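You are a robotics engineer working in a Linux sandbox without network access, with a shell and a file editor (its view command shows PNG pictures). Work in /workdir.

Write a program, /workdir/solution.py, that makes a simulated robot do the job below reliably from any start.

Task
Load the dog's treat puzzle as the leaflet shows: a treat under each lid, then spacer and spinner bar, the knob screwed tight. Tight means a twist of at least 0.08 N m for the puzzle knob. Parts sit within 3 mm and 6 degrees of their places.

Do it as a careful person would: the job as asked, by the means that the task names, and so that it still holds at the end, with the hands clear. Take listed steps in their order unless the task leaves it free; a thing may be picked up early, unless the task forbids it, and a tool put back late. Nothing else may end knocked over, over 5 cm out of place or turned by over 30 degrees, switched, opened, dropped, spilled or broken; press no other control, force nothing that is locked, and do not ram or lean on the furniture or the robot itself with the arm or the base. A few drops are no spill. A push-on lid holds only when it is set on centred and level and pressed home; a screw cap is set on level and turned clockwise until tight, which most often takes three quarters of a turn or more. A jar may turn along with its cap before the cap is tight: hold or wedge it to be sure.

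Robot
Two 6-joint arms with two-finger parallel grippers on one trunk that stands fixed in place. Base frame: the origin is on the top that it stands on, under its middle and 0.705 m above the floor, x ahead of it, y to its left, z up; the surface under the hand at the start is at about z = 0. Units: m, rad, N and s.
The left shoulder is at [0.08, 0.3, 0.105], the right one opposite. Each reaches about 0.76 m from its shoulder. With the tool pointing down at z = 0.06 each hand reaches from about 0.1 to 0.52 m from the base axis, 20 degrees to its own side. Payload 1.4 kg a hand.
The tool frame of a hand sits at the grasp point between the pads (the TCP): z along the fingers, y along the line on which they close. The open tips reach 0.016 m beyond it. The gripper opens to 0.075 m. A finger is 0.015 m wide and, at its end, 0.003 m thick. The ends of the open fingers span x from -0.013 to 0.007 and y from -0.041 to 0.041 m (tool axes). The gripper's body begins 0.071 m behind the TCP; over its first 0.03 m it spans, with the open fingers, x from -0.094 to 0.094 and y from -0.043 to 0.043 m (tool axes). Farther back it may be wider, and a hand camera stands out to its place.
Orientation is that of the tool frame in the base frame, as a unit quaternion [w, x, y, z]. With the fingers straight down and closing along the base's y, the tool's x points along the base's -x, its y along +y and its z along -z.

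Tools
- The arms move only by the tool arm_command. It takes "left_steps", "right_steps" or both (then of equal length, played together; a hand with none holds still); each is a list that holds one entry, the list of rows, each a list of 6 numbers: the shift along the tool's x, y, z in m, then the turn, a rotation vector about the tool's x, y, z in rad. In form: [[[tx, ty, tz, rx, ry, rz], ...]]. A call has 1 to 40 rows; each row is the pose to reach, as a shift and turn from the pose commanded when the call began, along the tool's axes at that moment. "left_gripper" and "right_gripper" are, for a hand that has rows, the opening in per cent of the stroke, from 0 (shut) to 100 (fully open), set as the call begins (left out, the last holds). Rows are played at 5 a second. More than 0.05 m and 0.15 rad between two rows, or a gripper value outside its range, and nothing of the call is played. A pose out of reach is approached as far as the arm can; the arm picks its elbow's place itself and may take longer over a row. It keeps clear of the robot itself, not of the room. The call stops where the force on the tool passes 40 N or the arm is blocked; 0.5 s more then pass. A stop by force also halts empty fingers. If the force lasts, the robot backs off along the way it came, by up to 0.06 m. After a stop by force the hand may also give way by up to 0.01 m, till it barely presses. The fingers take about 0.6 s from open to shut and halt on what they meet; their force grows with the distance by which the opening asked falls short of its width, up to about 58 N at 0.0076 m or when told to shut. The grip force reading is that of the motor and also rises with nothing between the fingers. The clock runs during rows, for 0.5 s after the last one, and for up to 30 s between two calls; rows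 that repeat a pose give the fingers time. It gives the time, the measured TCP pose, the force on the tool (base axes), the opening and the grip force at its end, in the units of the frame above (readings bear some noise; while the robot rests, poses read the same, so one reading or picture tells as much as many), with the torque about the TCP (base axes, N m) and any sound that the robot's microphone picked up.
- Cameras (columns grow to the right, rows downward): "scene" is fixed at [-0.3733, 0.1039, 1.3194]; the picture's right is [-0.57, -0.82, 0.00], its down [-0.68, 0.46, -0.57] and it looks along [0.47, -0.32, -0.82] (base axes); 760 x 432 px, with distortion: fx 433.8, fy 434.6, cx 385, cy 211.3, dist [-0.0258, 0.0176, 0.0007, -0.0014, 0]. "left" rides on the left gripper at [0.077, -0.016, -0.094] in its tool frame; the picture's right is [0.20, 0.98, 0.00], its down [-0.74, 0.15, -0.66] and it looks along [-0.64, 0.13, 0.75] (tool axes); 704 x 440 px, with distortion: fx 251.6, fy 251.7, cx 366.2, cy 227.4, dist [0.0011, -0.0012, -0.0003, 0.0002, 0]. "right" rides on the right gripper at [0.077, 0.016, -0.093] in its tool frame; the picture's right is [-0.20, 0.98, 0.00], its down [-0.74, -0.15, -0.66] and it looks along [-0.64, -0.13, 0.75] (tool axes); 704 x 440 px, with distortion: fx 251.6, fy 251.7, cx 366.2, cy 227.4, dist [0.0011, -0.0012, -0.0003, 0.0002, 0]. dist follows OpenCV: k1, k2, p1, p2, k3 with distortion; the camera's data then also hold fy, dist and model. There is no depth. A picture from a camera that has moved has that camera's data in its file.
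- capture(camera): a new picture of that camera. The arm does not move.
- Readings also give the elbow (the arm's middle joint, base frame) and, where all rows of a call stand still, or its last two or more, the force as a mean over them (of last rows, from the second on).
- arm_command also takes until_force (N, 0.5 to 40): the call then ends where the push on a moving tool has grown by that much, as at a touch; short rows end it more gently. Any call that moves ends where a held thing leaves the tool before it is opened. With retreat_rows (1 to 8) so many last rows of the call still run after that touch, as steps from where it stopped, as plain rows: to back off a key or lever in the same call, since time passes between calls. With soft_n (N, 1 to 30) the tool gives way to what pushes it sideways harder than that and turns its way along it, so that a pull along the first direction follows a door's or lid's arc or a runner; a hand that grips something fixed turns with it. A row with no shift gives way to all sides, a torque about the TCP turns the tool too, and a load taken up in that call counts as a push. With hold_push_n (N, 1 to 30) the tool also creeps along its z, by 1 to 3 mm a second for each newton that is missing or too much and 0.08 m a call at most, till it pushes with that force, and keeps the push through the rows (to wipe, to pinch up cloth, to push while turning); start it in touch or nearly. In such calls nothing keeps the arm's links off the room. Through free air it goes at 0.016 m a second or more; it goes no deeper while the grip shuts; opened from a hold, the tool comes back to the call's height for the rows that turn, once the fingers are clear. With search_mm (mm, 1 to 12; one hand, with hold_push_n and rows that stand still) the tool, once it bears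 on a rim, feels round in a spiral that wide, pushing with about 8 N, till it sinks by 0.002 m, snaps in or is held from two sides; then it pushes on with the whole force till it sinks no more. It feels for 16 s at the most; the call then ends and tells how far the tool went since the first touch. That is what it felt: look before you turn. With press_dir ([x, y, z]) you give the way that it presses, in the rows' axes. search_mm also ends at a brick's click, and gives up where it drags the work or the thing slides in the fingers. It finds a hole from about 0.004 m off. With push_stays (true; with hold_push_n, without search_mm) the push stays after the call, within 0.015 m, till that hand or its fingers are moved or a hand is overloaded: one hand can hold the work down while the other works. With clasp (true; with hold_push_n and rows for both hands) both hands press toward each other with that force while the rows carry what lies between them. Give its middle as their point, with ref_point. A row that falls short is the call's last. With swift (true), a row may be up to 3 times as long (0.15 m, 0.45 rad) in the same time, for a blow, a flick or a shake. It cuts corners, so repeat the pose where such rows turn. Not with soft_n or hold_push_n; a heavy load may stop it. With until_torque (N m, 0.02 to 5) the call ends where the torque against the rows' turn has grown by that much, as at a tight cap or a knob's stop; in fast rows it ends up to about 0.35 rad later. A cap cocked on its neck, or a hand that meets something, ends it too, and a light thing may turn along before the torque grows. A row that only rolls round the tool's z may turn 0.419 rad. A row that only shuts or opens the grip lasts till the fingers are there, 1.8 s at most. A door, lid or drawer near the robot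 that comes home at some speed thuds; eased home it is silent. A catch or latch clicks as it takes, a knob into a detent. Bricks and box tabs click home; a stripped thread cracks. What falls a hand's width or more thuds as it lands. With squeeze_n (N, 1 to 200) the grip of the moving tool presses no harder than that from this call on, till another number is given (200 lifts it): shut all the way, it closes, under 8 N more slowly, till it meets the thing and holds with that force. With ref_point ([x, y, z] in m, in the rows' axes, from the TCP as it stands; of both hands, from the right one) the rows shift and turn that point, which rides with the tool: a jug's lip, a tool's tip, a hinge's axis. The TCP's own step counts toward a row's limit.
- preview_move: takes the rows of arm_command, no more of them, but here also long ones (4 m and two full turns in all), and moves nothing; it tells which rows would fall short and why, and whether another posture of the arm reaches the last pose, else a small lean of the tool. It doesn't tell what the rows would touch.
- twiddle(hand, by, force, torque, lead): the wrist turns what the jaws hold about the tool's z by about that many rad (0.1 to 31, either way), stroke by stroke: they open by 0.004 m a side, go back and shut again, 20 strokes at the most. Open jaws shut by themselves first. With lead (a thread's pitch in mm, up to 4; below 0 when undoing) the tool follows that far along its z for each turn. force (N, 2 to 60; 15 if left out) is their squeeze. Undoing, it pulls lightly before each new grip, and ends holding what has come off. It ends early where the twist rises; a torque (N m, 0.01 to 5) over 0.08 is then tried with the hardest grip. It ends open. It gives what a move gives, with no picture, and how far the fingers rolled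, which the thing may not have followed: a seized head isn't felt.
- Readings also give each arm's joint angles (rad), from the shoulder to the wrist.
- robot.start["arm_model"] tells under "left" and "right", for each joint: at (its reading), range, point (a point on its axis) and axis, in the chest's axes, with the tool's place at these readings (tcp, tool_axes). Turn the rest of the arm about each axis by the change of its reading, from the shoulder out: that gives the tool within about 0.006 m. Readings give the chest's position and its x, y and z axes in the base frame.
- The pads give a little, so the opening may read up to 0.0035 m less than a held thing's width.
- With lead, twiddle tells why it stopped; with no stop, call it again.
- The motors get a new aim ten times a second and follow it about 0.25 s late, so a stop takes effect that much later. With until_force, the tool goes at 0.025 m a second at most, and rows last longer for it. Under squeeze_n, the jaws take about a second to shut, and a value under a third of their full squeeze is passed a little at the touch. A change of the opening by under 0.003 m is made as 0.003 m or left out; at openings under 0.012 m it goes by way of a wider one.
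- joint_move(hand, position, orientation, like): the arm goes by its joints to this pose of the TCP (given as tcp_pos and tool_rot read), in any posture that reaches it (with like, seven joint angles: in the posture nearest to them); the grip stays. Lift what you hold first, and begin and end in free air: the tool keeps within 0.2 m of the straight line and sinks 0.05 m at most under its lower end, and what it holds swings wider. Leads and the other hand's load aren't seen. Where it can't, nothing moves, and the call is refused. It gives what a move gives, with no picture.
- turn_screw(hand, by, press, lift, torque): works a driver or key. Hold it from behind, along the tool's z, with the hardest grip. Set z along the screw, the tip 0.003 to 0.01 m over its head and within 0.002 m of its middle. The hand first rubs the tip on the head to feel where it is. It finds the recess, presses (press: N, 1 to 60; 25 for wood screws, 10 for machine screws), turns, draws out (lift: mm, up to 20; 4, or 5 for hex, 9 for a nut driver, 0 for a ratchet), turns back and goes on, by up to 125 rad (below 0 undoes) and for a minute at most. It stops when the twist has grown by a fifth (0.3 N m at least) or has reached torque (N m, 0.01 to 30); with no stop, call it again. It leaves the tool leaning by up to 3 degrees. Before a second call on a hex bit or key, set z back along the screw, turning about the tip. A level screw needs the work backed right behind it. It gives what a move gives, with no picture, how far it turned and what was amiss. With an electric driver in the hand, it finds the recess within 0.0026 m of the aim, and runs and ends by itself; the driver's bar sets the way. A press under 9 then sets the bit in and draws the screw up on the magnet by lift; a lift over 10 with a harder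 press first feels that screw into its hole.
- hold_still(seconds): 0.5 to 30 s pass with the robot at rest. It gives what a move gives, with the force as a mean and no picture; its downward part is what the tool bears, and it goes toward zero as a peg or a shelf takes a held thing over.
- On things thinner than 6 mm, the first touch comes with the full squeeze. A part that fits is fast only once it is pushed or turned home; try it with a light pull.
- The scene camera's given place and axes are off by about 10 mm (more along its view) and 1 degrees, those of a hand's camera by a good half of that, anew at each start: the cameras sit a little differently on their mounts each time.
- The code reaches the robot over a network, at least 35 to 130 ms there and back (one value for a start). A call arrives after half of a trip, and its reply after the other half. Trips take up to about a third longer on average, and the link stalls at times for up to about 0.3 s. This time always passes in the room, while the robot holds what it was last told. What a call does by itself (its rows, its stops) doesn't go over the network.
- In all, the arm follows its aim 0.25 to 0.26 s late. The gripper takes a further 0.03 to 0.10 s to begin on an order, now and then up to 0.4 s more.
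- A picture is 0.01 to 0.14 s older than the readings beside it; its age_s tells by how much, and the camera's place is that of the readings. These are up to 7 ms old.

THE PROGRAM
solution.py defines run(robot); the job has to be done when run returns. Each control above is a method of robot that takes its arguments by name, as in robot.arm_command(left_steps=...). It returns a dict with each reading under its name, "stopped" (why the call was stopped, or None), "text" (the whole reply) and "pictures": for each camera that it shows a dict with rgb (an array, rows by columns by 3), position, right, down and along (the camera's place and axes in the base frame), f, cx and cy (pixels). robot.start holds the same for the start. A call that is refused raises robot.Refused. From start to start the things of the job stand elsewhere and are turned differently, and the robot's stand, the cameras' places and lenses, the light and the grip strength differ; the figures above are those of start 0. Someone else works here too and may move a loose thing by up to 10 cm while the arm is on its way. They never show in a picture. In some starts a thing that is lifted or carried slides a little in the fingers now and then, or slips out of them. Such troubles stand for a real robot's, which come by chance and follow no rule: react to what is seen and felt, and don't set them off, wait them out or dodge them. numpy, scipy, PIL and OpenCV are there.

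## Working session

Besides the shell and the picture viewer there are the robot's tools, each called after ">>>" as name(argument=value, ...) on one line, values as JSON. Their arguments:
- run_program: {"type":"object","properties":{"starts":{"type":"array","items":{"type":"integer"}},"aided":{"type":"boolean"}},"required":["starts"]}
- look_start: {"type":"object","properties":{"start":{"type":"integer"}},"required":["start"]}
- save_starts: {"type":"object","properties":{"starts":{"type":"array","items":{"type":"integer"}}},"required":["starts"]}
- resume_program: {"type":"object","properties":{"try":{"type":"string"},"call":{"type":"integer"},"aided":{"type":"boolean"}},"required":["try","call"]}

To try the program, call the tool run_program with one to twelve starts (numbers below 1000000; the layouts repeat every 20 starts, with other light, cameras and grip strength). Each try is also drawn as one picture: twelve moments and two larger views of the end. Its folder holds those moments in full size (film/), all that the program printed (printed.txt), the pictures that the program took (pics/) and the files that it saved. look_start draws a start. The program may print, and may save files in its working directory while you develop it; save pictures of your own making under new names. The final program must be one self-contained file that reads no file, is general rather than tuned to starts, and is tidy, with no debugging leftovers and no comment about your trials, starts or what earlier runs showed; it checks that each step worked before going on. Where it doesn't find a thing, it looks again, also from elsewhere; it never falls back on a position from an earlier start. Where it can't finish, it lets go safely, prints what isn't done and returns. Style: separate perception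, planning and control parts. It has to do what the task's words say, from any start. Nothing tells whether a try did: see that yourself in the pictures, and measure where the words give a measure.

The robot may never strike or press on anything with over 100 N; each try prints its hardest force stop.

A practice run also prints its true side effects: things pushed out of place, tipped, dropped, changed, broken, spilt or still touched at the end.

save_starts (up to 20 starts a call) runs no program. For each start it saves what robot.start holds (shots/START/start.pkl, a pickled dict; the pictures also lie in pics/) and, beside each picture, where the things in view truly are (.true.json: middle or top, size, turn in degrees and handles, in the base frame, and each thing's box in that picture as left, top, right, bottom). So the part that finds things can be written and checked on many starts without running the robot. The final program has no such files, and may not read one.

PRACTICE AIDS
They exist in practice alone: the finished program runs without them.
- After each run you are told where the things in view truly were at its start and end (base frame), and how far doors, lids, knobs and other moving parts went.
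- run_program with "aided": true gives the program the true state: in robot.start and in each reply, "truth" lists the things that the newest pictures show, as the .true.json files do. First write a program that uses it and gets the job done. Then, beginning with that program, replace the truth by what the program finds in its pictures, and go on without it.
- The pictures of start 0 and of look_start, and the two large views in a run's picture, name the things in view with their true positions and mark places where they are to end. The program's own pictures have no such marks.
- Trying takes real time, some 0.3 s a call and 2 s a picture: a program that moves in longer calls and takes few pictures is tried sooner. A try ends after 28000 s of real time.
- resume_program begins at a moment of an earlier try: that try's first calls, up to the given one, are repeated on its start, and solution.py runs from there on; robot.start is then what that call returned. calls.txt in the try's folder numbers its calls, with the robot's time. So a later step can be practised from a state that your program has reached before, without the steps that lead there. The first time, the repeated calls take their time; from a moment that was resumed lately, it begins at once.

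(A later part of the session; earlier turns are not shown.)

```bash
cd /workdir && cat src/37_search.py src/40_scene.py
```

```text
# ----------------------------------------------------------------------------
# Perception: searching a picture for a thing
# ----------------------------------------------------------------------------

class Plan:
    """A picture laid out on a level plane, as if seen from above."""

    def __init__(self, view, height, cell, reach=0.45, allowed=None):
        ticks = np.arange(-reach, reach, cell)
        points = np.stack(np.meshgrid(view.eye[0] + ticks, view.eye[1] + ticks, [height]), axis=-1)[:, :, 0]
        pixels = view.project(points)
        seen = view.frames(pixels) & (gap_xy(points, view.eye) < min(reach, 2.6 * (view.eye[2] - height)))
        column, row = np.where(seen[..., None], pixels, 0).astype(int).transpose(2, 0, 1)
        seen &= view.open_pixels()[row, column]
        if allowed:
            seen[seen] = allowed(points[seen])
        left, top, width, depth = cv2.boundingRect(seen.astype(np.uint8))
        window = np.s_[max(top - 8, 0):top + depth + 8, max(left - 8, 0):left + width + 8]
        self.cell, self.points, self.seen = cell, points[window], seen[window]
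        self.tones = view.colours(pixels[window])

    def stamp(self, outlines, yaw, half):
        """A mask of the outlines (in metres) turned by yaw, on a square of cells round the origin."""
        mask = np.zeros((2 * half + 1, 2 * half + 1), np.uint8)
        for outline in outlines:
            corners = outline @ turn_z(yaw)[:2, :2].T / self.cell + half
            cv2.fillConvexPoly(mask, np.round(corners * 16).astype(np.int32), 1, shift=4)
        return mask.astype(np.float32)

    def peaks(self, scores, yaws, radius, count):
        """The best local maxima of a stack of score maps: (score, place, yaw)."""
        best = scores.max(axis=0)
        top = cv2.dilate(best, np.ones((2 * int(radius / self.cell) + 1,) * 2, np.uint8))
        rows, columns = np.nonzero((best >= top) & (best > 0))
        order = np.argsort(-best[rows, columns])[:count]
        return [(best[r, c], self.points[r, c], yaws[scores[:, r, c].argmax()])
                for r, c in zip(rows[order], columns[order])]


def guess_puzzle(view):
    """Poses at which the puzzle's top would cover its colour in the picture, the likeliest first."""
    plan = Plan(view, PUZZLE_HEIGHT, 6 * MM, reach=0.55)
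    beech = ((BEECH.likeness(plan.tones) - 0.5) * plan.seen).astype(np.float32)
    holes = [(middle + ring(*outline)) * MM for middle, *outline in WELLS.values()]
    yaws, scores = np.radians(np.arange(-90, 90, 6)), []
    for yaw in yaws:
        stamp = (2 * plan.stamp([oblong(0.1, 0.12)], yaw, 36) - plan.stamp([oblong(0.135, 0.155)], yaw, 36)
                 - 2 * plan.stamp(holes, yaw, 36))
        scores.append(cv2.filter2D(beech, -1, stamp, borderType=cv2.BORDER_CONSTANT))
    return [pose(turn_z(yaw + flip), place) for _, place, yaw in plan.peaks(np.array(scores), yaws, 0.03, 3)
            for flip in (0.0, np.pi)]


def guess_parts(plan, kind, count):
    """Patches of the kind's size and colour that stand out from what is round them: (place, yaw)."""
    colour, (saturation, hue) = kind.shape.solids[0].colour, kind.paint
    shade = plan.tones[..., 0] - np.clip(plan.tones[..., 0], *colour.lightness)
    tint = plan.tones[..., 1:] @ turn_z(np.radians(hue))[:2, :2] - [saturation, 0.0]
    near = plan.seen / (1.0 + (shade / 10.0) ** 2 + (tint[..., 0] / 18.0) ** 2 + (tint[..., 1] / 10.0) ** 2)
    near, like = near.astype(np.float32), (plan.seen * colour.likeness(plan.tones)).astype(np.float32)
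    radii = np.linalg.norm(kind.patch, axis=1)
    yaws = [0.0] if len(kind.patch) > 4 else np.arange(0.0, np.pi - 0.01, min(0.4, 0.012 / radii[0]))
    half, scores = int((radii[0] + 0.016) / plan.cell), []
    for yaw in yaws:
        inner = plan.stamp([kind.patch], yaw, half)
        outer = cv2.dilate(inner, cv2.getStructuringElement(cv2.MORPH_ELLIPSE, (9, 9)))
        inner, outer = inner / inner.sum(), outer / outer.sum()
        mean, square, rise, fill = (cv2.filter2D(image, -1, stamp) for image, stamp in
                                    [(near, outer), (near ** 2, outer), (near, inner - outer), (like, inner)])
        usual = np.sqrt((np.maximum(square - mean ** 2, 0.0) + 0.002) * (inner.max() / outer.max() - 1.0))
        scores.append((rise / usual - 0.3) * (fill > 0.3))
    return [(place, yaw) for _, place, yaw in plan.peaks(np.array(scores), yaws, 0.014, count)]


def postures(kind, yaw):
    """Ways in which a part may lie whose patch points along yaw, each with the doubt in its angles."""
    if kind is BAR:
        return [(turn_z(yaw), [5.0, 5.0, 5.0])]
    if kind is SPACER:
        return [(np.eye(3), [3.0, 3.0, 1.0]), (turn_z(yaw) @ turn([0.0, np.pi / 2, 0.0]), [10.0, 10.0, 20.0])]
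    if kind is KNOB:
        tipped = [turn_z(k * np.pi / 2) @ turn([0.0, 0.75, 0.0]) for k in range(4)]
        return [(rot, [15.0, 15.0, 25.0]) for rot in [np.eye(3)] + tipped]
    yaws = np.arange(0.0, 360.0 / kind.turns, 30.0) if kind.turns else [0.0]
    return [(turn_z(np.radians(angle)), [13.0, 13.0, 12.0]) for angle in yaws]


def fit_part(view, kind, place, doubt, ways):
    """The best match of a part near this place, whose covariance is doubt, over the given postures."""
    matches = []
    for rot, angles in ways:
        spread = spread_of(0.0, angles)
        spread[:3, :3] = doubt
        matches.append(fit(view, kind.shape, pose(rot, place), spread))
    return max(matches, key=lambda match: match.support)


# ----------------------------------------------------------------------------
# Perception: what stands where
# ----------------------------------------------------------------------------

SEARCH_AREA = np.array([0.32, 0.6])     # half sizes of the area round the puzzle in which parts are sought
CLOSE = 0.23                            # a look from nearer than this is a close one
SURE = 0.4                              # the support with which a match is believed


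@dataclass(eq=False)
class Thing:
    """A part that lies about, or one that is held; the pose of that is in the tool's frame."""

    kind: Kind
    pose: np.ndarray
    spread: np.ndarray
    sighting: np.ndarray = None     # the pose before it is taken to rest on something
    evidence: float = 0.0
    seen_in: View = None            # the latest close look that showed it well
    looks: int = 0                  # how often a hand has gone to look at it in vain

    @property
    def place(self):
        return self.pose[:3, 3]


class Snapshot(View):
    """A hand camera's picture, with the state of that hand."""

    def __init__(self, picture, side, joints, opening, load):
        super().__init__(picture, None)
        self.side, self.joints, self.opening, self.load = side, joints, round(opening, 3), load
        self.tool, self.located = None, False


class Floor:
    """A map of where the pictures have shown the bare table, and where a white board."""

    CELL = 5 * MM
    CORNER = np.array([-0.1, -0.95])

    def __init__(self):
        cells = np.moveaxis(np.mgrid[:160, :380], 0, -1) * self.CELL + self.CORNER
        self.points = np.dstack([cells, np.full(cells.shape[:2], BOARD_HEIGHT / 2)])
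        self.votes = np.zeros(cells.shape[:2] + (3,))

    def add(self, view):
        pixels = view.project(self.points)
        seen = view.frames(pixels) & (gap_xy(self.points, view.eye) < 2.2 * view.eye[2])
        column, row = np.moveaxis(np.where(seen[..., None], pixels, 0).astype(int), -1, 0)
        seen &= view.open_pixels()[row, column]
        weight = seen * np.minimum(0.015 / np.sum((self.points - view.eye) ** 2, axis=-1), 0.4)
        tones = view.colours(pixels)
        votes = np.dstack([np.ones(seen.shape), TABLE.likeness(tones), WHITE.likeness(tones)])
        self.votes += weight[..., None] * (votes - self.votes)

    def shares(self, points):
        """How much each point has looked like the table, and how much like a board."""
        cells = np.round((points[..., :2] - self.CORNER) / self.CELL).astype(int)
        votes = self.votes[tuple(np.moveaxis(np.clip(cells, 0, np.array(self.votes.shape[:2]) - 1), -1, 0))]
        return votes[..., 1] / (votes[..., 0] + 0.005), votes[..., 2] / (votes[..., 0] + 0.005)

    def height(self, points):
        table, board = self.shares(points)
        return BOARD_HEIGHT * (board > 0.7 * table + 0.05)


class Scene:
    """All that is known about the things, kept up to date from the hand cameras' pictures."""

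    def __init__(self, start):
        self.calibration, self.floor = Calibration(start), Floor()
        self.stage = None       # where the puzzle first stood; the leaflet and the boards stand round that
        self.missing = {kind: 4 if kind is TREAT else 1 for kind in KINDS}
        self.candidates = []    # what looks like the parts that still lie about
        self.fitted = []        # (kind, pose in the puzzle's frame) of the parts on top of the puzzle
        self.mirages = []       # (kind, place) where the fingers found nothing

    @property
    def puzzle(self):
        return self.calibration.puzzle

    def ranked(self, kind):
        return sorted((thing for thing in self.candidates if thing.kind is kind), key=lambda thing: -thing.evidence)

    def loose(self):
        return [thing for kind, count in self.missing.items() for thing in self.ranked(kind)[:count]]

    def over_puzzle(self, points, margin=0.0):
        return np.all(np.abs(apply(inverse(self.puzzle), points)[..., :2]) < BLOCK.corners[:, :2].max(0) + margin, -1)

    def aim(self, view, camera=None):
        """Give a picture its camera's pose, and the things that may hide others in it."""
        view.camera = self.calibration.camera(view.side, view.joints) if camera is None else camera
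        view.tool = view.camera @ inverse(self.calibration.seat(view.side))
        view.screens = [(gripper(view.opening), view.tool)]
        if view.load:
            view.screens.append((view.load.kind.shape, view.tool @ view.load.pose))
        if self.stage is not None:
            view.screens += [(PUZZLE, self.puzzle), (LEAFLET, self.stage)]
            view.screens += [(kind.shape, self.puzzle @ place) for kind, place in self.fitted]

    def learn_seat(self, view):
        """Refine how the camera sits on the hand, from the fingers in its picture."""
        def measure(tool, spread):
            match = fit(view, gripper(view.opening), tool, spread)
            return match if match.support > SURE else None

        self.aim(view)
        self.calibration.learn_seat(view.side, view.joints, measure)

    def find_puzzle(self, view):
        """Search a whole picture for the puzzle, and go by what it shows if it is there."""
        self.aim(view)
        view.screens = [screen for screen in view.screens if screen[0] is not PUZZLE][:2 if view.load else 1]
        search = spread_of([12 * MM, 12 * MM, 2 * MM], [0.5, 0.5, 5.0])
        matches = [fit(view, PUZZLE, guess, search + self.calibration.doubt(view.side, view.joints, guess))
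                   for guess in guess_puzzle(view)]
        best = max(matches, key=lambda match: match.support * match.count, default=None)
        if best is None or best.support < 0.65 or best.count < 80 or best.share < 0.4:
            return False
        self.calibration.place_puzzle(best.pose)
        self.calibration.learn_arm(view.side, view.joints, lambda *_: best)
        if self.stage is None:
            self.stage = self.puzzle
        return True

    def locate(self, view):
        """Refine the calibration and this picture's camera pose on the puzzle; tell whether that showed."""
        def measure(puzzle, spread):
            match = fit(view, PUZZLE, puzzle, 2 * spread + spread_of(3 * MM, 0.7))
            return match if match.support > 0.6 and match.count > 50 else None

        self.aim(view)
        camera = self.calibration.learn_arm(view.side, view.joints, measure)
        self.aim(view, camera)
        return camera is not None

    def searchable(self, points):
        inside = np.all(np.abs(apply(inverse(self.stage), points)[:, :2]) < SEARCH_AREA, axis=1)
        for arm in self.calibration.arms.values():
            inside &= np.any(np.abs(points - arm.base)[:, :2] > [0.045, 0.11], axis=1)
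        return inside & (gap_xy(points, np.zeros(2)) > 0.06)

    def scan(self, view, kinds=KINDS):
        """Take in all the loose parts that a picture shows, and doubt those that it should show."""
        self.floor.add(view)
        plan = Plan(view, 18 * MM, 3 * MM, allowed=self.searchable)
        for kind in [kind for kind in kinds if self.missing[kind]]:
            known = [thing for thing in self.ranked(kind) if view.shows(thing.place[None])[0]]
            matches = [self.follow(view, thing) for thing in known]
            matches += [self.examine(view, kind, place, yaw)
                        for place, yaw in guess_parts(plan, kind, self.missing[kind] + 2)]
            apart, taken = max(0.8 * kind.width, 0.7 * np.abs(kind.patch).max()), []
            for match in sorted(matches, key=lambda match: -match.support * np.sqrt(match.share)):
                place = match.pose[:3, 3]
                mirages = [spot for other, spot in self.mirages if other is kind]
                if all(gap_xy(place, spot) > apart for spot in taken + mirages):
                    taken.append(place)
                    self.record(view, kind, match, apart)
        self.candidates = [thing for thing in self.candidates if thing.evidence > 0.15]

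    def follow(self, view, thing):
        return fit(view, thing.kind.shape, thing.pose, spread_of(4 * MM, 6.0))

    def examine(self, view, kind, place, yaw):
        """The best match of a part that a patch at this place may belong to."""
        ray = (place - view.eye) / (place[2] - view.eye[2])
        place = view.eye + ray * (kind.foot + BOARD_HEIGHT / 2 - view.eye[2])
        height = (5 * MM) ** 2 + self.calibration.doubt(view.side, view.joints, pose(pos=place))[2, 2]
        doubt = np.outer(ray, ray) * height + np.diag([5 * MM, 5 * MM, 2 * MM]) ** 2
        match = fit_part(view, kind, place, doubt, postures(kind, yaw))
        if kind in LIDS.values():
            match.support = max(match.support, 0.35)    # nothing else on the table has a lid's colour
        return match

    def record(self, view, kind, match, apart):
        distance = np.linalg.norm(match.pose[:3, 3] - view.eye)
        weight = np.clip((0.16 / distance) ** 2, 0.25, 0.8) * match.share
        thing = next((thing for thing in self.ranked(kind) if gap_xy(thing.place, match.pose[:3, 3]) < apart), None)
        start, spread = match.pose, spread_of(8 * MM, 15.0)
        if thing is None:
            thing = Thing(kind, start, spread, start, 0.8 * match.support * np.sqrt(match.share))
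            self.candidates.append(thing)
        else:
            thing.evidence += weight * (match.support - thing.evidence)
            if match.support < SURE or match.share < 0.5 or (thing.seen_in and distance > CLOSE):
                return
            earlier, doubt = pose(start[:3, :3], thing.sighting[:3, 3]), spread.copy()
            doubt[:3, :3] = thing.spread[:3, :3]
            if blend(earlier, doubt, match)[2] < 16.0:
                start, spread = earlier, doubt
        thing.sighting, thing.spread, _ = blend(start, spread, match)
        thing.spread = thing.spread + spread_of(1.0 * MM + distance / 300, 1.5 + 5 * distance)
        thing.pose = self.rested(thing)
        if match.support >= SURE and match.share >= 0.5 and distance < CLOSE:
            thing.seen_in = view

    def rested(self, thing):
        """The likeliest pose of a sighted part, given that it rests on the table, a board or the puzzle."""
        frame, kind = thing.sighting, thing.kind
        if self.over_puzzle(frame[None, :3, 3])[0]:
            levels = [(PUZZLE_HEIGHT, 1.0)]
        else:
            around = frame[:2, 3] + ring(kind.width + 8 * MM, 16)
            table, board = (share.mean() + 0.02 for share in self.floor.shares(around))
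            levels = [(0.0, table / (table + board)), (BOARD_HEIGHT, board / (table + board))]
        options = [(30.0, frame)]
        for level, chance in levels:
            upright = pose(turn_z(yaw_of(frame)), np.r_[frame[:2, 3], level + kind.foot])
            leaning = shifted(frame, (level - apply(frame, kind.shape.corners)[:, 2].min()) * UP)
            for rest, doubt, rarity in [(upright, spread_of([9, 9, 0.7 * MM], [0.3, 0.3, 999]), 0.0),
                                        (leaning, spread_of([9, 9, 2.0 * MM], 999), 9.0)]:
                found, _, surprise = blend(frame, thing.spread, Match(rest, np.linalg.inv(doubt)))
                options.append((surprise + rarity - 2 * np.log(chance), found))
        return min(options, key=lambda option: option[0])[1]

    def track_load(self, view):
        """Refine the pose of the held part in the tool's frame; tell whether it showed."""
        load, rot = view.load, view.tool[:3, :3]
        start, shape = view.tool @ load.pose, load.kind.shape
        for shift, spin in [(2 * MM, 4.0), (6 * MM, 15.0)]:
            slipped = load.spread + spread_of([shift, 0.5 * MM, shift], [1.5, spin, spin / 2])
            match = fit(view, shape, start, turned_spread(rot, slipped))
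            if match.support > 0.55:
                break
        if match.support < SURE:
            return False
        match.information = match.information / 3
        found, spread, surprise = blend(start, turned_spread(rot, load.spread + spread_of(0.15 * MM, 0.2)), match)
        if surprise > 20.0:
            found, spread, _ = blend(start, turned_spread(rot, slipped), match)
        load.pose, load.spread = inverse(view.tool) @ found, turned_spread(rot.T, spread)
        self.aim(view, view.camera)
        return True

    def measure(self, view, kind, place):
        """Match a part that should lie at this place in the puzzle's frame; the match's pose is in that frame."""
        screens = view.screens
        if kind is TREAT:
            view.screens = [screen for screen in screens if screen[0] is not PUZZLE]
        match = fit(view, kind.shape, self.puzzle @ place, spread_of([2 * MM, 2 * MM, 2 * MM], 4.0))
        view.screens, match.pose = screens, inverse(self.puzzle) @ match.pose
        return match
```

```bash
cd /workdir && cat src/50_planning.py src/60_control.py
```

```text
# ----------------------------------------------------------------------------
# Planning
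# ----------------------------------------------------------------------------

YAWS = np.radians(np.arange(0, 360, 15))
LEANS = np.radians(np.arange(-60, 61, 6))
APPROACH = 50 * MM          # from how far back along its fingers the hand comes to a grasp
GRIP_ROOM = 18 * MM         # how much wider than a part the fingers are on the way to it
WORK_WIDTH = 0.52           # beyond this distance to either side of the puzzle other things may stand
COMFORT = np.array([3, 10, 8, 10]) * MM     # wanted clearance from floor, furniture, stand and small things


def leaning(yaw, lean):
    """Tool axes with the fingers down, leaning by this angle toward the direction of the yaw."""
    return turn_z(yaw) @ turn(np.multiply.outer(lean, [0.0, -1.0, 0.0])) @ DOWN


def grasps(kind):
    """Tool poses in a part's frame, by yaw and lean."""
    rot = leaning(YAWS[:, None], LEANS)
    return pose(rot, kind.hold * UP - kind.depth * rot[..., 2])


def backed(tools, distance):
    return shifted(tools, -distance * tools[..., :3, 2])


def lowered(kind, frame, level):
    """The part's pose moved up or down until it touches this level."""
    return shifted(frame, (level - apply(frame, kind.shape.corners)[:, 2].min()) * UP)


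def symmetries(kind):
    """Turns about a part's axis that leave it the same."""
    return pose(turn_z(YAWS[::len(YAWS) // kind.turns if kind.turns else 1]))


@lru_cache(maxsize=None)
def hand(side, opening):
    return Shape(gripper(opening).solids[:4] + [BODY, CAMERAS[side], WRIST])


@lru_cache(maxsize=None)
def blades(opening):
    return Shape(gripper(opening).solids[:2])


class Surroundings:
    """What one hand has to keep clear of at the moment."""

    def __init__(self, scene, side, other_tool, apart_from=None):
        self.side, self.scene, self.arm = side, scene, scene.calibration.arms[side]
        other_hand = apply(other_tool, np.r_[PALM.corners, CAMERAS[side].corners, [[0, 0, 0.02]]])
        self.furniture = [(Solid(np.r_[other_hand, other_hand + 0.2 * UP] / MM), np.eye(4))]
        self.points = np.zeros((0, 3))
        if scene.stage is not None:
            self.furniture += [(BLOCK, scene.puzzle), (LEAFLET.solids[0], scene.stage)]
            small = [(Shape([POST]), scene.puzzle)] + [(kind.shape, scene.puzzle @ at) for kind, at in scene.fitted]
            small += [(thing.kind.shape, thing.pose) for thing in scene.loose() if thing is not apart_from]
            self.points = np.concatenate([apply(frame, shape.skin) for shape, frame in small])

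    def clearances(self, joints, opening, load=None):
        """Distances (n, 4) of the hand and its load from the floor, furniture, stand and small things."""
        tools, shape = self.scene.calibration.tool(self.side, joints), hand(self.side, round(opening, 3))
        bodies = [(solid, np.eye(4)) for solid in shape.solids]
        skin = np.r_[shape.skin[shape.skin[:, 2] > -15 * MM], shape.skin[::3], shape.corners]
        if load:
            bodies += [(solid, load.pose) for solid in load.kind.shape.solids]
            skin = np.r_[skin, apply(load.pose, load.kind.shape.skin[::2])]
        margin = np.clip(-skin[:, 2] / 10, 0.0, 6 * MM)
        true, read = apply(tools, skin), apply(self.arm.forward(joints), skin)
        floor = true[..., 2] - self.scene.floor.height(true)
        furniture = np.min([solid.distance(apply(inverse(frame), true)) for solid, frame in self.furniture], axis=0)
        stand = np.full(floor.shape, 1.0)
        for solid in STAND:
            near = solid.distance(tools[:, :3, 3]) < 0.16
            stand[near] = np.minimum(stand[near], np.minimum(solid.distance(true[near]), solid.distance(read[near])))
        points = self.points[np.any(gap_xy(self.points[:, None], tools[::8, :3, 3]) < 0.17, axis=1)]
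        small = np.min([solid.distance(apply(inverse(tools @ frame), points)).min(axis=1, initial=1.0)
                        - 5 * MM * (solid in shape.solids[4:]) for solid, frame in bodies], axis=0)
        return np.c_[np.min(np.array([floor, furniture, stand]) - margin, axis=2).T, small]

    def strain(self, joints):
        """How awkward postures are for the arm; infinite out of its reach."""
        low, high = self.arm.limits.T + np.array([[0, 0, 0.5, 0, 0, 0], [0] * 6])
        room = np.minimum(joints - low, high - joints)
        cost = np.sum(np.clip(1.0 - room / [0.3, 0.3, 0.4, 0.15, 0.3, 0.3], 0.0, None) ** 2, axis=-1)
        cost += 0.1 * joints[..., 5] ** 2 + 0.5 * (joints[..., 4] - np.pi / 2) ** 2
        return np.where(np.all(room > 0.03, axis=-1), cost, np.inf)

    def cost(self, tools, opening, hovers=None):
        """The cost of having the hand at these poses, after coming by way of the hovers."""
        shape, tools = tools.shape[:-2], tools.reshape(-1, 4, 4)
        joints = self.scene.calibration.joints(self.side, tools)
        cost = self.strain(joints) + (np.arccos(np.clip(-tools[:, 2, 2], -1.0, 1.0)) / np.radians(35)) ** 2
        if hovers is not None:
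            cost += 0.5 * self.strain(self.scene.calibration.joints(self.side, hovers.reshape(-1, 4, 4)))
        able = np.isfinite(cost)
        if able.any():
            room = self.clearances(joints[able], opening)
            cost[able] += np.where(room.min(axis=1) > -2 * MM,
                                   2 * np.sum(np.clip(1.0 - room / COMFORT, 0.0, None) ** 2, axis=1), np.inf)
        if self.scene.stage is not None:
            aside = np.abs(apply(inverse(self.scene.stage) @ tools, PALM.corners)[..., 1]).max(axis=1)
            cost += (np.maximum(aside - WORK_WIDTH, 0.0) / 0.04) ** 2
        return np.nan_to_num(cost, nan=np.inf, posinf=np.inf).reshape(shape)


@dataclass
class Transfer:
    """How a part is to be moved: to its place in the puzzle or, if level is given, to a stop on the way."""

    cost: float
    side: str
    tool: np.ndarray            # the tool's pose at the grasp
    part: np.ndarray            # the part's pose that goes with that
    goal: np.ndarray = None
    level: float = None


class Planner:
    """Chooses the hand, the grasp, the places to look from and the way there."""

    RELAY_COST = 2.5

    def __init__(self, scene, tool_of):
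        self.scene, self.tool_of = scene, tool_of
        self.barred = []        # (side, tool pose) where the arm did not get to

    def surroundings(self, side, apart_from=None):
        other = SIDES[1 - SIDES.index(side)]
        return Surroundings(self.scene, side, self.parked(other), apart_from)

    def station(self, side, azimuth, radius, height, lean):
        """A tool pose in cylinder coordinates round the arm's foot; the azimuth counts outward."""
        yaw = np.radians(azimuth if side == "left" else -azimuth)
        place = self.scene.calibration.arms[side].base + turn_z(yaw) @ [radius, 0.0, height]
        return pose(leaning(yaw, np.radians(lean)), place)

    def parked(self, side):
        return self.station(side, 25, 0.18, 0.17, 14)

    def unbarred(self, side, tools):
        cost = np.zeros(tools.shape[:-2])
        for tool in [tool for arm, tool in self.barred if arm == side]:
            cost += 4.0 * (pose_gap(tools, tool) < 0.03)
        return cost

    def lookout(self, point, distance, sides=SIDES):
        """The best hand and tool pose for seeing this point from this far: (side, pose), or None."""
        spot = np.array([77 * MM, 0.0, -94 * MM]) + distance * np.array([-0.4, 0.0, 0.92])
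        rot = leaning(YAWS[:, None], np.radians(np.arange(0, 37, 6)))
        tools, options = pose(rot, point - rot @ spot), []
        for side in sides:
            cost = self.surroundings(side).cost(tools, FULL_OPENING, shifted(tools, 5 * MM * UP))
            cost += self.unbarred(side, tools) + 0.5 * pose_gap(tools, self.tool_of(side))
            options.append((cost.min(), side, tools.reshape(-1, 4, 4)[cost.argmin()]))
        cost, side, tool = min(options, key=lambda option: option[0])
        return (side, tool) if np.isfinite(cost) else None

    def pick_costs(self, around, kind, part):
        """Tool poses for gripping a part at this pose, raised as the floor demands, and their costs."""
        tools, opening = part @ grasps(kind), kind.width + GRIP_ROOM
        tips = apply(tools, blades(round(opening, 3)).corners)
        lack = np.clip(np.max(self.scene.floor.height(tips) + COMFORT[0] - tips[..., 2], axis=-1), 0.0, 5 * MM)
        tools = shifted(tools, lack[..., None] * UP)
        cost = around.cost(tools, opening, backed(tools, APPROACH)) + self.unbarred(around.side, tools)
        if kind.flats:
            askew = np.abs(wrap(YAWS, 2 * np.pi / kind.flats))[:, None]
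            cost += np.where(askew < 0.01, 0.0, 1.5 + 3.0 * askew if kind is TREAT else np.inf)
        return tools, cost + (lack / (4 * MM)) ** 2 + 0.5 * LEANS ** 2

    def place_costs(self, around, task):
        """The cost of fitting the part in the puzzle, for each grasp."""
        kind, place = task.kind, self.scene.puzzle @ task.place
        tools = shifted(place, task.release * UP) @ grasps(kind)
        cost = around.cost(tools, kind.width + 10 * MM, shifted(tools, (task.entry - task.release + 0.015) * UP))
        cost += self.unbarred(around.side, tools) + (3.0 if task.entry > 0.012 and kind is not TREAT else 1.0) * LEANS ** 2
        step = len(YAWS) // len(symmetries(kind))
        cost = np.tile(cost.reshape(-1, step, len(LEANS)).min(axis=0), (len(YAWS) // step, 1))
        if kind is KNOB:
            cost[:, np.abs(LEANS) > 0.01] = np.inf
        return cost

    def ways_to_take(self, thing):
        """Poses that a part may be treated as having, each with a cost for how far it is from the true one."""
        ways = [(thing.pose, 0.0)]
        if thing.kind is SPACER and tilt_of(thing.pose) > 1.0:
            ways.append((thing.pose @ pose(turn([np.pi, 0.0, 0.0])), 0.0))
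        if thing.kind is BAR:
            ways += [(thing.pose @ pose(turn([roll, 0.0, 0.0])), 25 * abs(roll))
                     for roll in (-0.26, -0.13, 0.13, 0.26)]
        return ways

    def transfer(self, thing, task):
        """The best way to get a part to its place, or a step nearer to it; None if there is no way."""
        kind = thing.kind
        around = {side: self.surroundings(side, thing) for side in SIDES}
        places = {side: self.place_costs(around[side], task) for side in SIDES}
        picks, options = [], []
        for side in SIDES:
            for part, awry in self.ways_to_take(thing):
                tools, cost = self.pick_costs(around[side], kind, part)
                cost += awry + 4.0 * np.minimum(pose_gap(backed(tools, APPROACH), self.tool_of(side)), 0.1)
                if np.isfinite(cost).any():
                    picks.append((side, part, tools, cost))
                    total = cost + places[side] + 2.0 * awry
                    options.append(Transfer(total.min(), side, tools.reshape(-1, 4, 4)[total.argmin()], part))
        if options and min(option.cost for option in options) > self.RELAY_COST + 1.5:
            options += self.relays(thing, around, picks, places)
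        return min((option for option in options if np.isfinite(option.cost)), key=lambda o: o.cost, default=None)

    def relays(self, thing, around, picks, places):
        """Ways to set a part down on a flat spot from which one of the hands can take it on."""
        kind, count, options = thing.kind, len(YAWS), []
        turned = (np.arange(count)[:, None] + np.arange(count)) % count     # by the part's yaw and the grasp's
        tilt = np.abs(LEANS[:, None] - LEANS) / np.radians(kind.topple + 0.01)
        tilt = np.where(tilt <= 1.0, 1.5 * tilt ** 2, np.inf)
        givers = {side for side, *_ in picks}
        takers = [side for side in SIDES if np.isfinite(places[side]).any()]
        for spot, level, flat in self.spots(thing, [(giver, taker) for giver in givers for taker in takers]):
            there = {side: self.pick_costs(around[side], kind, spot)[1][turned] for side in {*givers, *takers}}
            onward = np.min([(there[side] + places[side]).min(axis=(1, 2)) for side in takers], axis=0)
            onward = np.where(flat, np.minimum(onward, 30.0), np.inf)
            for side, part, tools, cost in picks:
                total = cost[:, :, None] + there[side][:, :, None] + tilt + onward[:, None, None, None]
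                yaw, grasp, lean, end = np.unravel_index(total.argmin(), total.shape)
                goal = spot @ pose(turn_z(YAWS[yaw])) @ grasps(kind)[grasp, end] @ inverse(grasps(kind)[grasp, lean])
                way = gap_xy(spot[:3, 3], thing.place)
                options.append(Transfer(total.min() + self.RELAY_COST + way, side, tools[grasp, lean], part,
                                        lowered(kind, goal, level), level))
        return options

    def spots(self, thing, pairs):
        """Free spots that suit these pairs of hands: the part's pose there, their level, and its fitting yaws."""
        scene, kind = self.scene, thing.kind
        grid = at_height(np.mgrid[0.12:0.48:0.02, -0.5:0.5:0.02].reshape(2, -1).T, 0.0)
        bottom = kind.shape.skin[kind.shape.skin[:, 2] < 1 * MM - kind.foot][::2, :2]
        footprint = apply(pose(turn_z(YAWS)), at_height(np.r_[bottom + 12 * MM * unit(bottom), ring(22 * MM, 12)], 0.0))
        points = grid[:, None, None] + footprint
        table, board = (share.min(axis=2) for share in scene.floor.shares(points))
        flat = (np.maximum(table, board) > 0.6) & ~scene.over_puzzle(points, 15 * MM).any(axis=2)
        for other in scene.loose():
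            if other is not thing:
                flat &= gap_xy(points, other.place).min(axis=2) > np.abs(other.kind.patch).max() + 25 * MM
        chosen = []
        for pair in pairs:
            rank = sum((gap_xy(grid, scene.calibration.arms[side].base) - 0.3) ** 2 for side in pair)
            rank = rank + 0.02 * gap_xy(grid, thing.place) + np.where(flat.any(axis=1), 0.01 - 0.01 * flat.mean(1), np.inf)
            for _ in range(5):
                if np.isfinite(rank.min()):
                    chosen.append(rank.argmin())
                    rank[gap_xy(grid, grid[chosen[-1]]) < 0.05] = np.inf
        for index in set(chosen):
            level = BOARD_HEIGHT * (board[index].max() > table[index].max())
            yield pose(pos=grid[index] + (level + kind.foot) * UP), level, flat[index]

    def best_goal(self, side, load, goals, lift):
        """Of these poses for a held part, the one that suits the hand best; None if none will do."""
        tools = goals @ inverse(load.pose)
        cost = self.surroundings(side).cost(tools, load.kind.width + 10 * MM, shifted(tools, lift * UP))
        cost += self.unbarred(side, tools)
        return goals[cost.argmin()] if np.isfinite(cost.min()) else None

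    def put_aside(self, side, load, tool):
        """A pose in which to set a held part down, as upright as can be, and the level there."""
        kind, around, options = load.kind, self.surroundings(side), []
        leans = np.radians(np.arange(-36, 37, 6))
        tools = pose(leaning(YAWS[:, None], leans))
        parts = tools @ load.pose
        for spot, level, flat in self.spots(Thing(kind, tool @ load.pose, load.spread), [(side, side)]):
            place = spot[:3, 3] - parts[..., :3, 3]
            place[..., 2] = level - apply(parts, kind.shape.corners)[..., 2].min(axis=-1)
            yaws = np.round(np.arctan2(parts[..., 1, 0], parts[..., 0, 0]) / YAWS[1]).astype(int)
            cost = around.cost(shifted(tools, place + 2 * MM * UP), kind.width + GRIP_ROOM) + 10 * tilt_of(parts)
            cost = np.where(flat[yaws], cost, np.inf)
            options.append((cost.min(), shifted(parts, place).reshape(-1, 4, 4)[cost.argmin()], level))
        cost, part, level = min(options, key=lambda option: option[0], default=(np.inf, None, None))
        return (part, level) if np.isfinite(cost) else None

    def route(self, side, start, goal, opening, load):
        """A short way in joint space that keeps well clear of everything; None if there is none."""
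        around, calibration = self.surroundings(side), self.scene.calibration
        highs = calibration.joints(side, np.array([self.station(side, 0, 0.22, 0.2, 16),
                                                   self.station(side, 0, 0.4, 0.26, 36)]))

        def exits(joints):
            return [joints] + [joints + share * np.r_[0.0, (high - joints)[1:5], 0.0]
                               for high in highs for share in (0.25, 0.55, 1.0)]

        def length(path):
            return np.linalg.norm(np.diff(path, axis=0) * [1, 1, 1, 0.6, 0.6, 0.3], axis=1).sum()

        best = (0.02, None)
        for path in sorted((np.array([start, a, b, goal]) for a in exits(start) for b in exits(goal)), key=length):
            joints = np.concatenate([np.linspace(a, b, 2 + int(np.abs(b - a).max() / 0.06))
                                     for a, b in zip(path, path[1:])])
            room = around.clearances(joints, opening, load) - [0.03, 0.0, -0.012, 0.0]
            places = calibration.tool(side, joints)[:, :3, 3]
            wanted = np.minimum(room[0] + 0.35 * np.linalg.norm(places - places[0], axis=1)[:, None],
                                room[-1] + 0.35 * np.linalg.norm(places - places[-1], axis=1)[:, None])
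            lack = np.max(np.minimum(wanted - 3 * MM, 0.025) - room)
            if lack <= 0.0:
                return path[1:]
            if lack < best[0]:
                best = (lack, path[1:])
        return best[1]

    def sink(self, task, tool, opening):
        """How much lower than at this pose the fingers can reach into the task's well."""
        edges = [np.linspace(*edge, 60) for solid in blades(round(opening, 3)).solids for edge in solid.edges]
        points = apply(inverse(self.scene.puzzle) @ tool, np.concatenate(edges))
        return points[task.cavity.distance(points) > -1.5 * MM, 2].min() - 1.5 * MM


# ----------------------------------------------------------------------------
# Control: moving an arm
# ----------------------------------------------------------------------------

class Setback(Exception):
    """A step has gone wrong, but may be tried again."""


class Arm:
    """Moves one arm along joint paths, making up for the friction and the play in its joints."""

    FRICTION = np.array([4.0, 13.0, 10.0, 9.0, 5.5, 7.0]) * 1e-3    # rad by which a joint trails its command
    PLAY = np.radians([0.17, 0.05, 0.05, 0.05, 0.05, 0.05])         # by which a link trails its joint's reading
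    DEAD_BAND = np.array([0.8, 1.5, 1.2, 1.2, 1.5, 4.0]) * 1e-3     # smaller moves are not worth making

    def __init__(self, robot, calibration, side):
        self.robot, self.calibration, self.side, self.model = robot, calibration, side, calibration.arms[side]
        self.reply = robot.start
        self.angles = self.model.solve(tool_reading(self.reply, side))
        self.command = None                 # the pose that the robot was last told, if that is known
        self.leads = np.array([-self.FRICTION, self.FRICTION])
        self.play = np.zeros(6)
        self.trim = np.zeros(6)             # what the latest picture adds to the calibration
        self.load = None

    @property
    def joints(self):
        return self.angles - self.play

    @property
    def tool(self):
        return self.calibration.tool(self.side, self.joints + self.trim)

    @property
    def opening(self):
        return self.reply[self.side + "_gripper_width"]

    def note(self, angles):
        self.play = np.clip(self.play + angles - self.angles, -self.PLAY, self.PLAY)
        self.angles = angles

    def take(self, reply):
        self.reply = reply
        self.note(self.model.solve(tool_reading(reply, self.side)))
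        if reply["stopped"]:
            self.command = None
            raise Setback(reply["stopped"])

    def sync(self):
        """Make sure of the commanded pose by naming it outright; the hand must be in free air."""
        tool = self.model.forward(self.angles + self.leads.mean(axis=0))
        x, y, z, w = Rotation.from_matrix(tool[:3, :3]).as_quat().tolist()
        self.command = tool
        try:
            self.take(self.robot.joint_move(hand=self.side, position=tool[:3, 3].tolist(), orientation=[w, x, y, z],
                                            like=list(self.reply[self.side + "_joint angles"])))
        except self.robot.Refused:
            pass

    def send(self, rows, **options):
        """Play rows of joint commands, in as many calls and with as many rows between as the limits demand."""
        if self.command is None:
            self.command = self.model.forward(self.angles + self.leads.mean(axis=0))
        tools = []
        for tool in self.model.forward(np.clip(rows, self.model.limits[:, 0] + 0.003, self.model.limits[:, 1] - 0.003)):
            last = tools[-1] if tools else self.command
            shift, spin = np.linalg.norm(step_between(last, tool).reshape(2, 3), axis=1)
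            tools += list(between(last, tool, 1 + int(max(shift / 0.048, spin / 0.145))))
        while tools:
            steps = inverse(self.command) @ np.array(tools[:40])
            steps = np.c_[steps[:, :3, 3], rotvec_of(steps[:, :3, :3])]
            count = np.argmax(np.r_[np.linalg.norm(steps[:, 3:], axis=1), 9.0] > 2.8)
            self.command, tools = tools[count - 1], tools[count:]
            self.take(self.robot.arm_command(**{self.side + "_steps": [steps[:count].tolist()]}, **options))

    def paced(self, path, pace):
        """Rows along a joint path, easing in and out; at a pace of 1 they are nearly as long as they may be."""
        fine = np.concatenate([np.linspace(a, b, 8, endpoint=False) for a, b in zip(path, path[1:])] + [path[-1:]])
        tools = self.model.forward(fine)
        shift = np.linalg.norm(np.diff(tools[:, :3, 3], axis=0), axis=1)
        spin = np.linalg.norm(rotvec_of(np.swapaxes(tools[:-1, :3, :3], 1, 2) @ tools[1:, :3, :3]), axis=1)
        effort = np.r_[0.0, np.cumsum(np.maximum(shift / 0.04, spin / 0.125) + 1e-9)]
        speeds = np.zeros(0)
        while speeds.sum() < effort[-1]:
            rank = np.arange(1, len(speeds) + 2)
            speeds = np.minimum(pace, np.minimum(0.35 * rank, 0.25 * rank[::-1]))
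        marks = np.cumsum(speeds) / speeds.sum() * effort[-1]
        return np.array([np.interp(marks, effort, column) for column in fine.T]).T

    def follow(self, path, pace=1.0, touching=False, **options):
        """Go through these joint waypoints. A move in free air teaches how far the joints trail."""
        path = np.vstack([self.joints, path])
        rows = self.paced(path, pace)
        ways = np.sign(np.diff(np.vstack([path[0], rows]), axis=0)) * (np.ptp(path, axis=0) > self.DEAD_BAND)
        sag, way = self.leads.mean(axis=0), ways[-1]
        plays = np.where(ways == 0, self.play, ways * self.PLAY)
        commands = rows + plays + sag + ways * (self.leads[1] - sag)
        if len(rows) > 3:
            self.play, self.angles = plays[-3], self.joints + plays[-3]
        self.send(np.vstack([commands, commands[-1], rows[-1] + plays[-1] + sag]), **options)
        self.play = np.where(np.ptp(path, axis=0) > 0.02, plays[-1], self.play)
        if not touching:
            usual = np.array([-self.FRICTION, self.FRICTION])
            self.leads = usual + (self.leads - usual) * np.exp(-np.abs(path[-1] - path[0]).max())
            short = np.clip(rows[-1] + plays[-1] - self.angles, -0.006, 0.006)
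            self.leads += np.array([way < 0, way > 0]) * 0.6 * short

    def glide(self, tools, pace=0.5, **options):
        """Go in straight lines through these tool poses, as far as they are in reach."""
        poses = [self.tool, *tools]
        line = np.concatenate([between(a, b, 1 + int(pose_gap(a, b) / 0.01)) for a, b in zip(poses, poses[1:])])
        joints = self.calibration.joints(self.side, line) - self.trim
        joints = joints[np.cumsum(np.isnan(joints).any(axis=1)) == 0]
        if len(joints):
            self.follow(joints, pace, **options)

    def reach(self, tool, tolerance, tries=3):
        """Bring the TCP to a nearby pose, correcting till it is within the tolerance."""
        for _ in range(tries):
            if np.linalg.norm(self.tool[:3, 3] - tool[:3, 3]) > tolerance or pose_gap(self.tool, tool) > 3 * MM:
                self.glide([tool], 0.3)

    def fingers(self, opening):
        return {self.side + "_gripper": float(np.clip(100 * opening / FULL_OPENING, 0.0, 100.0))}

    def stay(self, rows=1, **options):
        self.take(self.robot.arm_command(**{self.side + "_steps": [[[0.0] * 6] * rows]}, **options))

    def grip(self, squeeze):
        self.stay(2, squeeze_n=squeeze, **self.fingers(0.0))

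    def let_go(self, opening):
        self.load = None
        self.stay(2, **self.fingers(opening))

    def snapshot(self):
        """A picture from the hand's camera, taken once the arm has come to rest."""
        for _ in range(3):
            picture = self.robot.capture(camera=self.side)["pictures"][self.side]
            angles = self.calibration.joints_behind(self.side, picture)
            creep = np.abs(angles - self.angles).max()
            self.note(angles)
            if creep < 0.0015:
                break
            self.take(self.robot.hold_still(seconds=0.5))
        return Snapshot(picture, self.side, self.joints, self.opening, self.load)

    def trust(self, view):
        """Take the tool to be where this picture, the latest, has placed it."""
        self.trim = np.nan_to_num(self.calibration.joints(self.side, view.tool) - view.joints)
```

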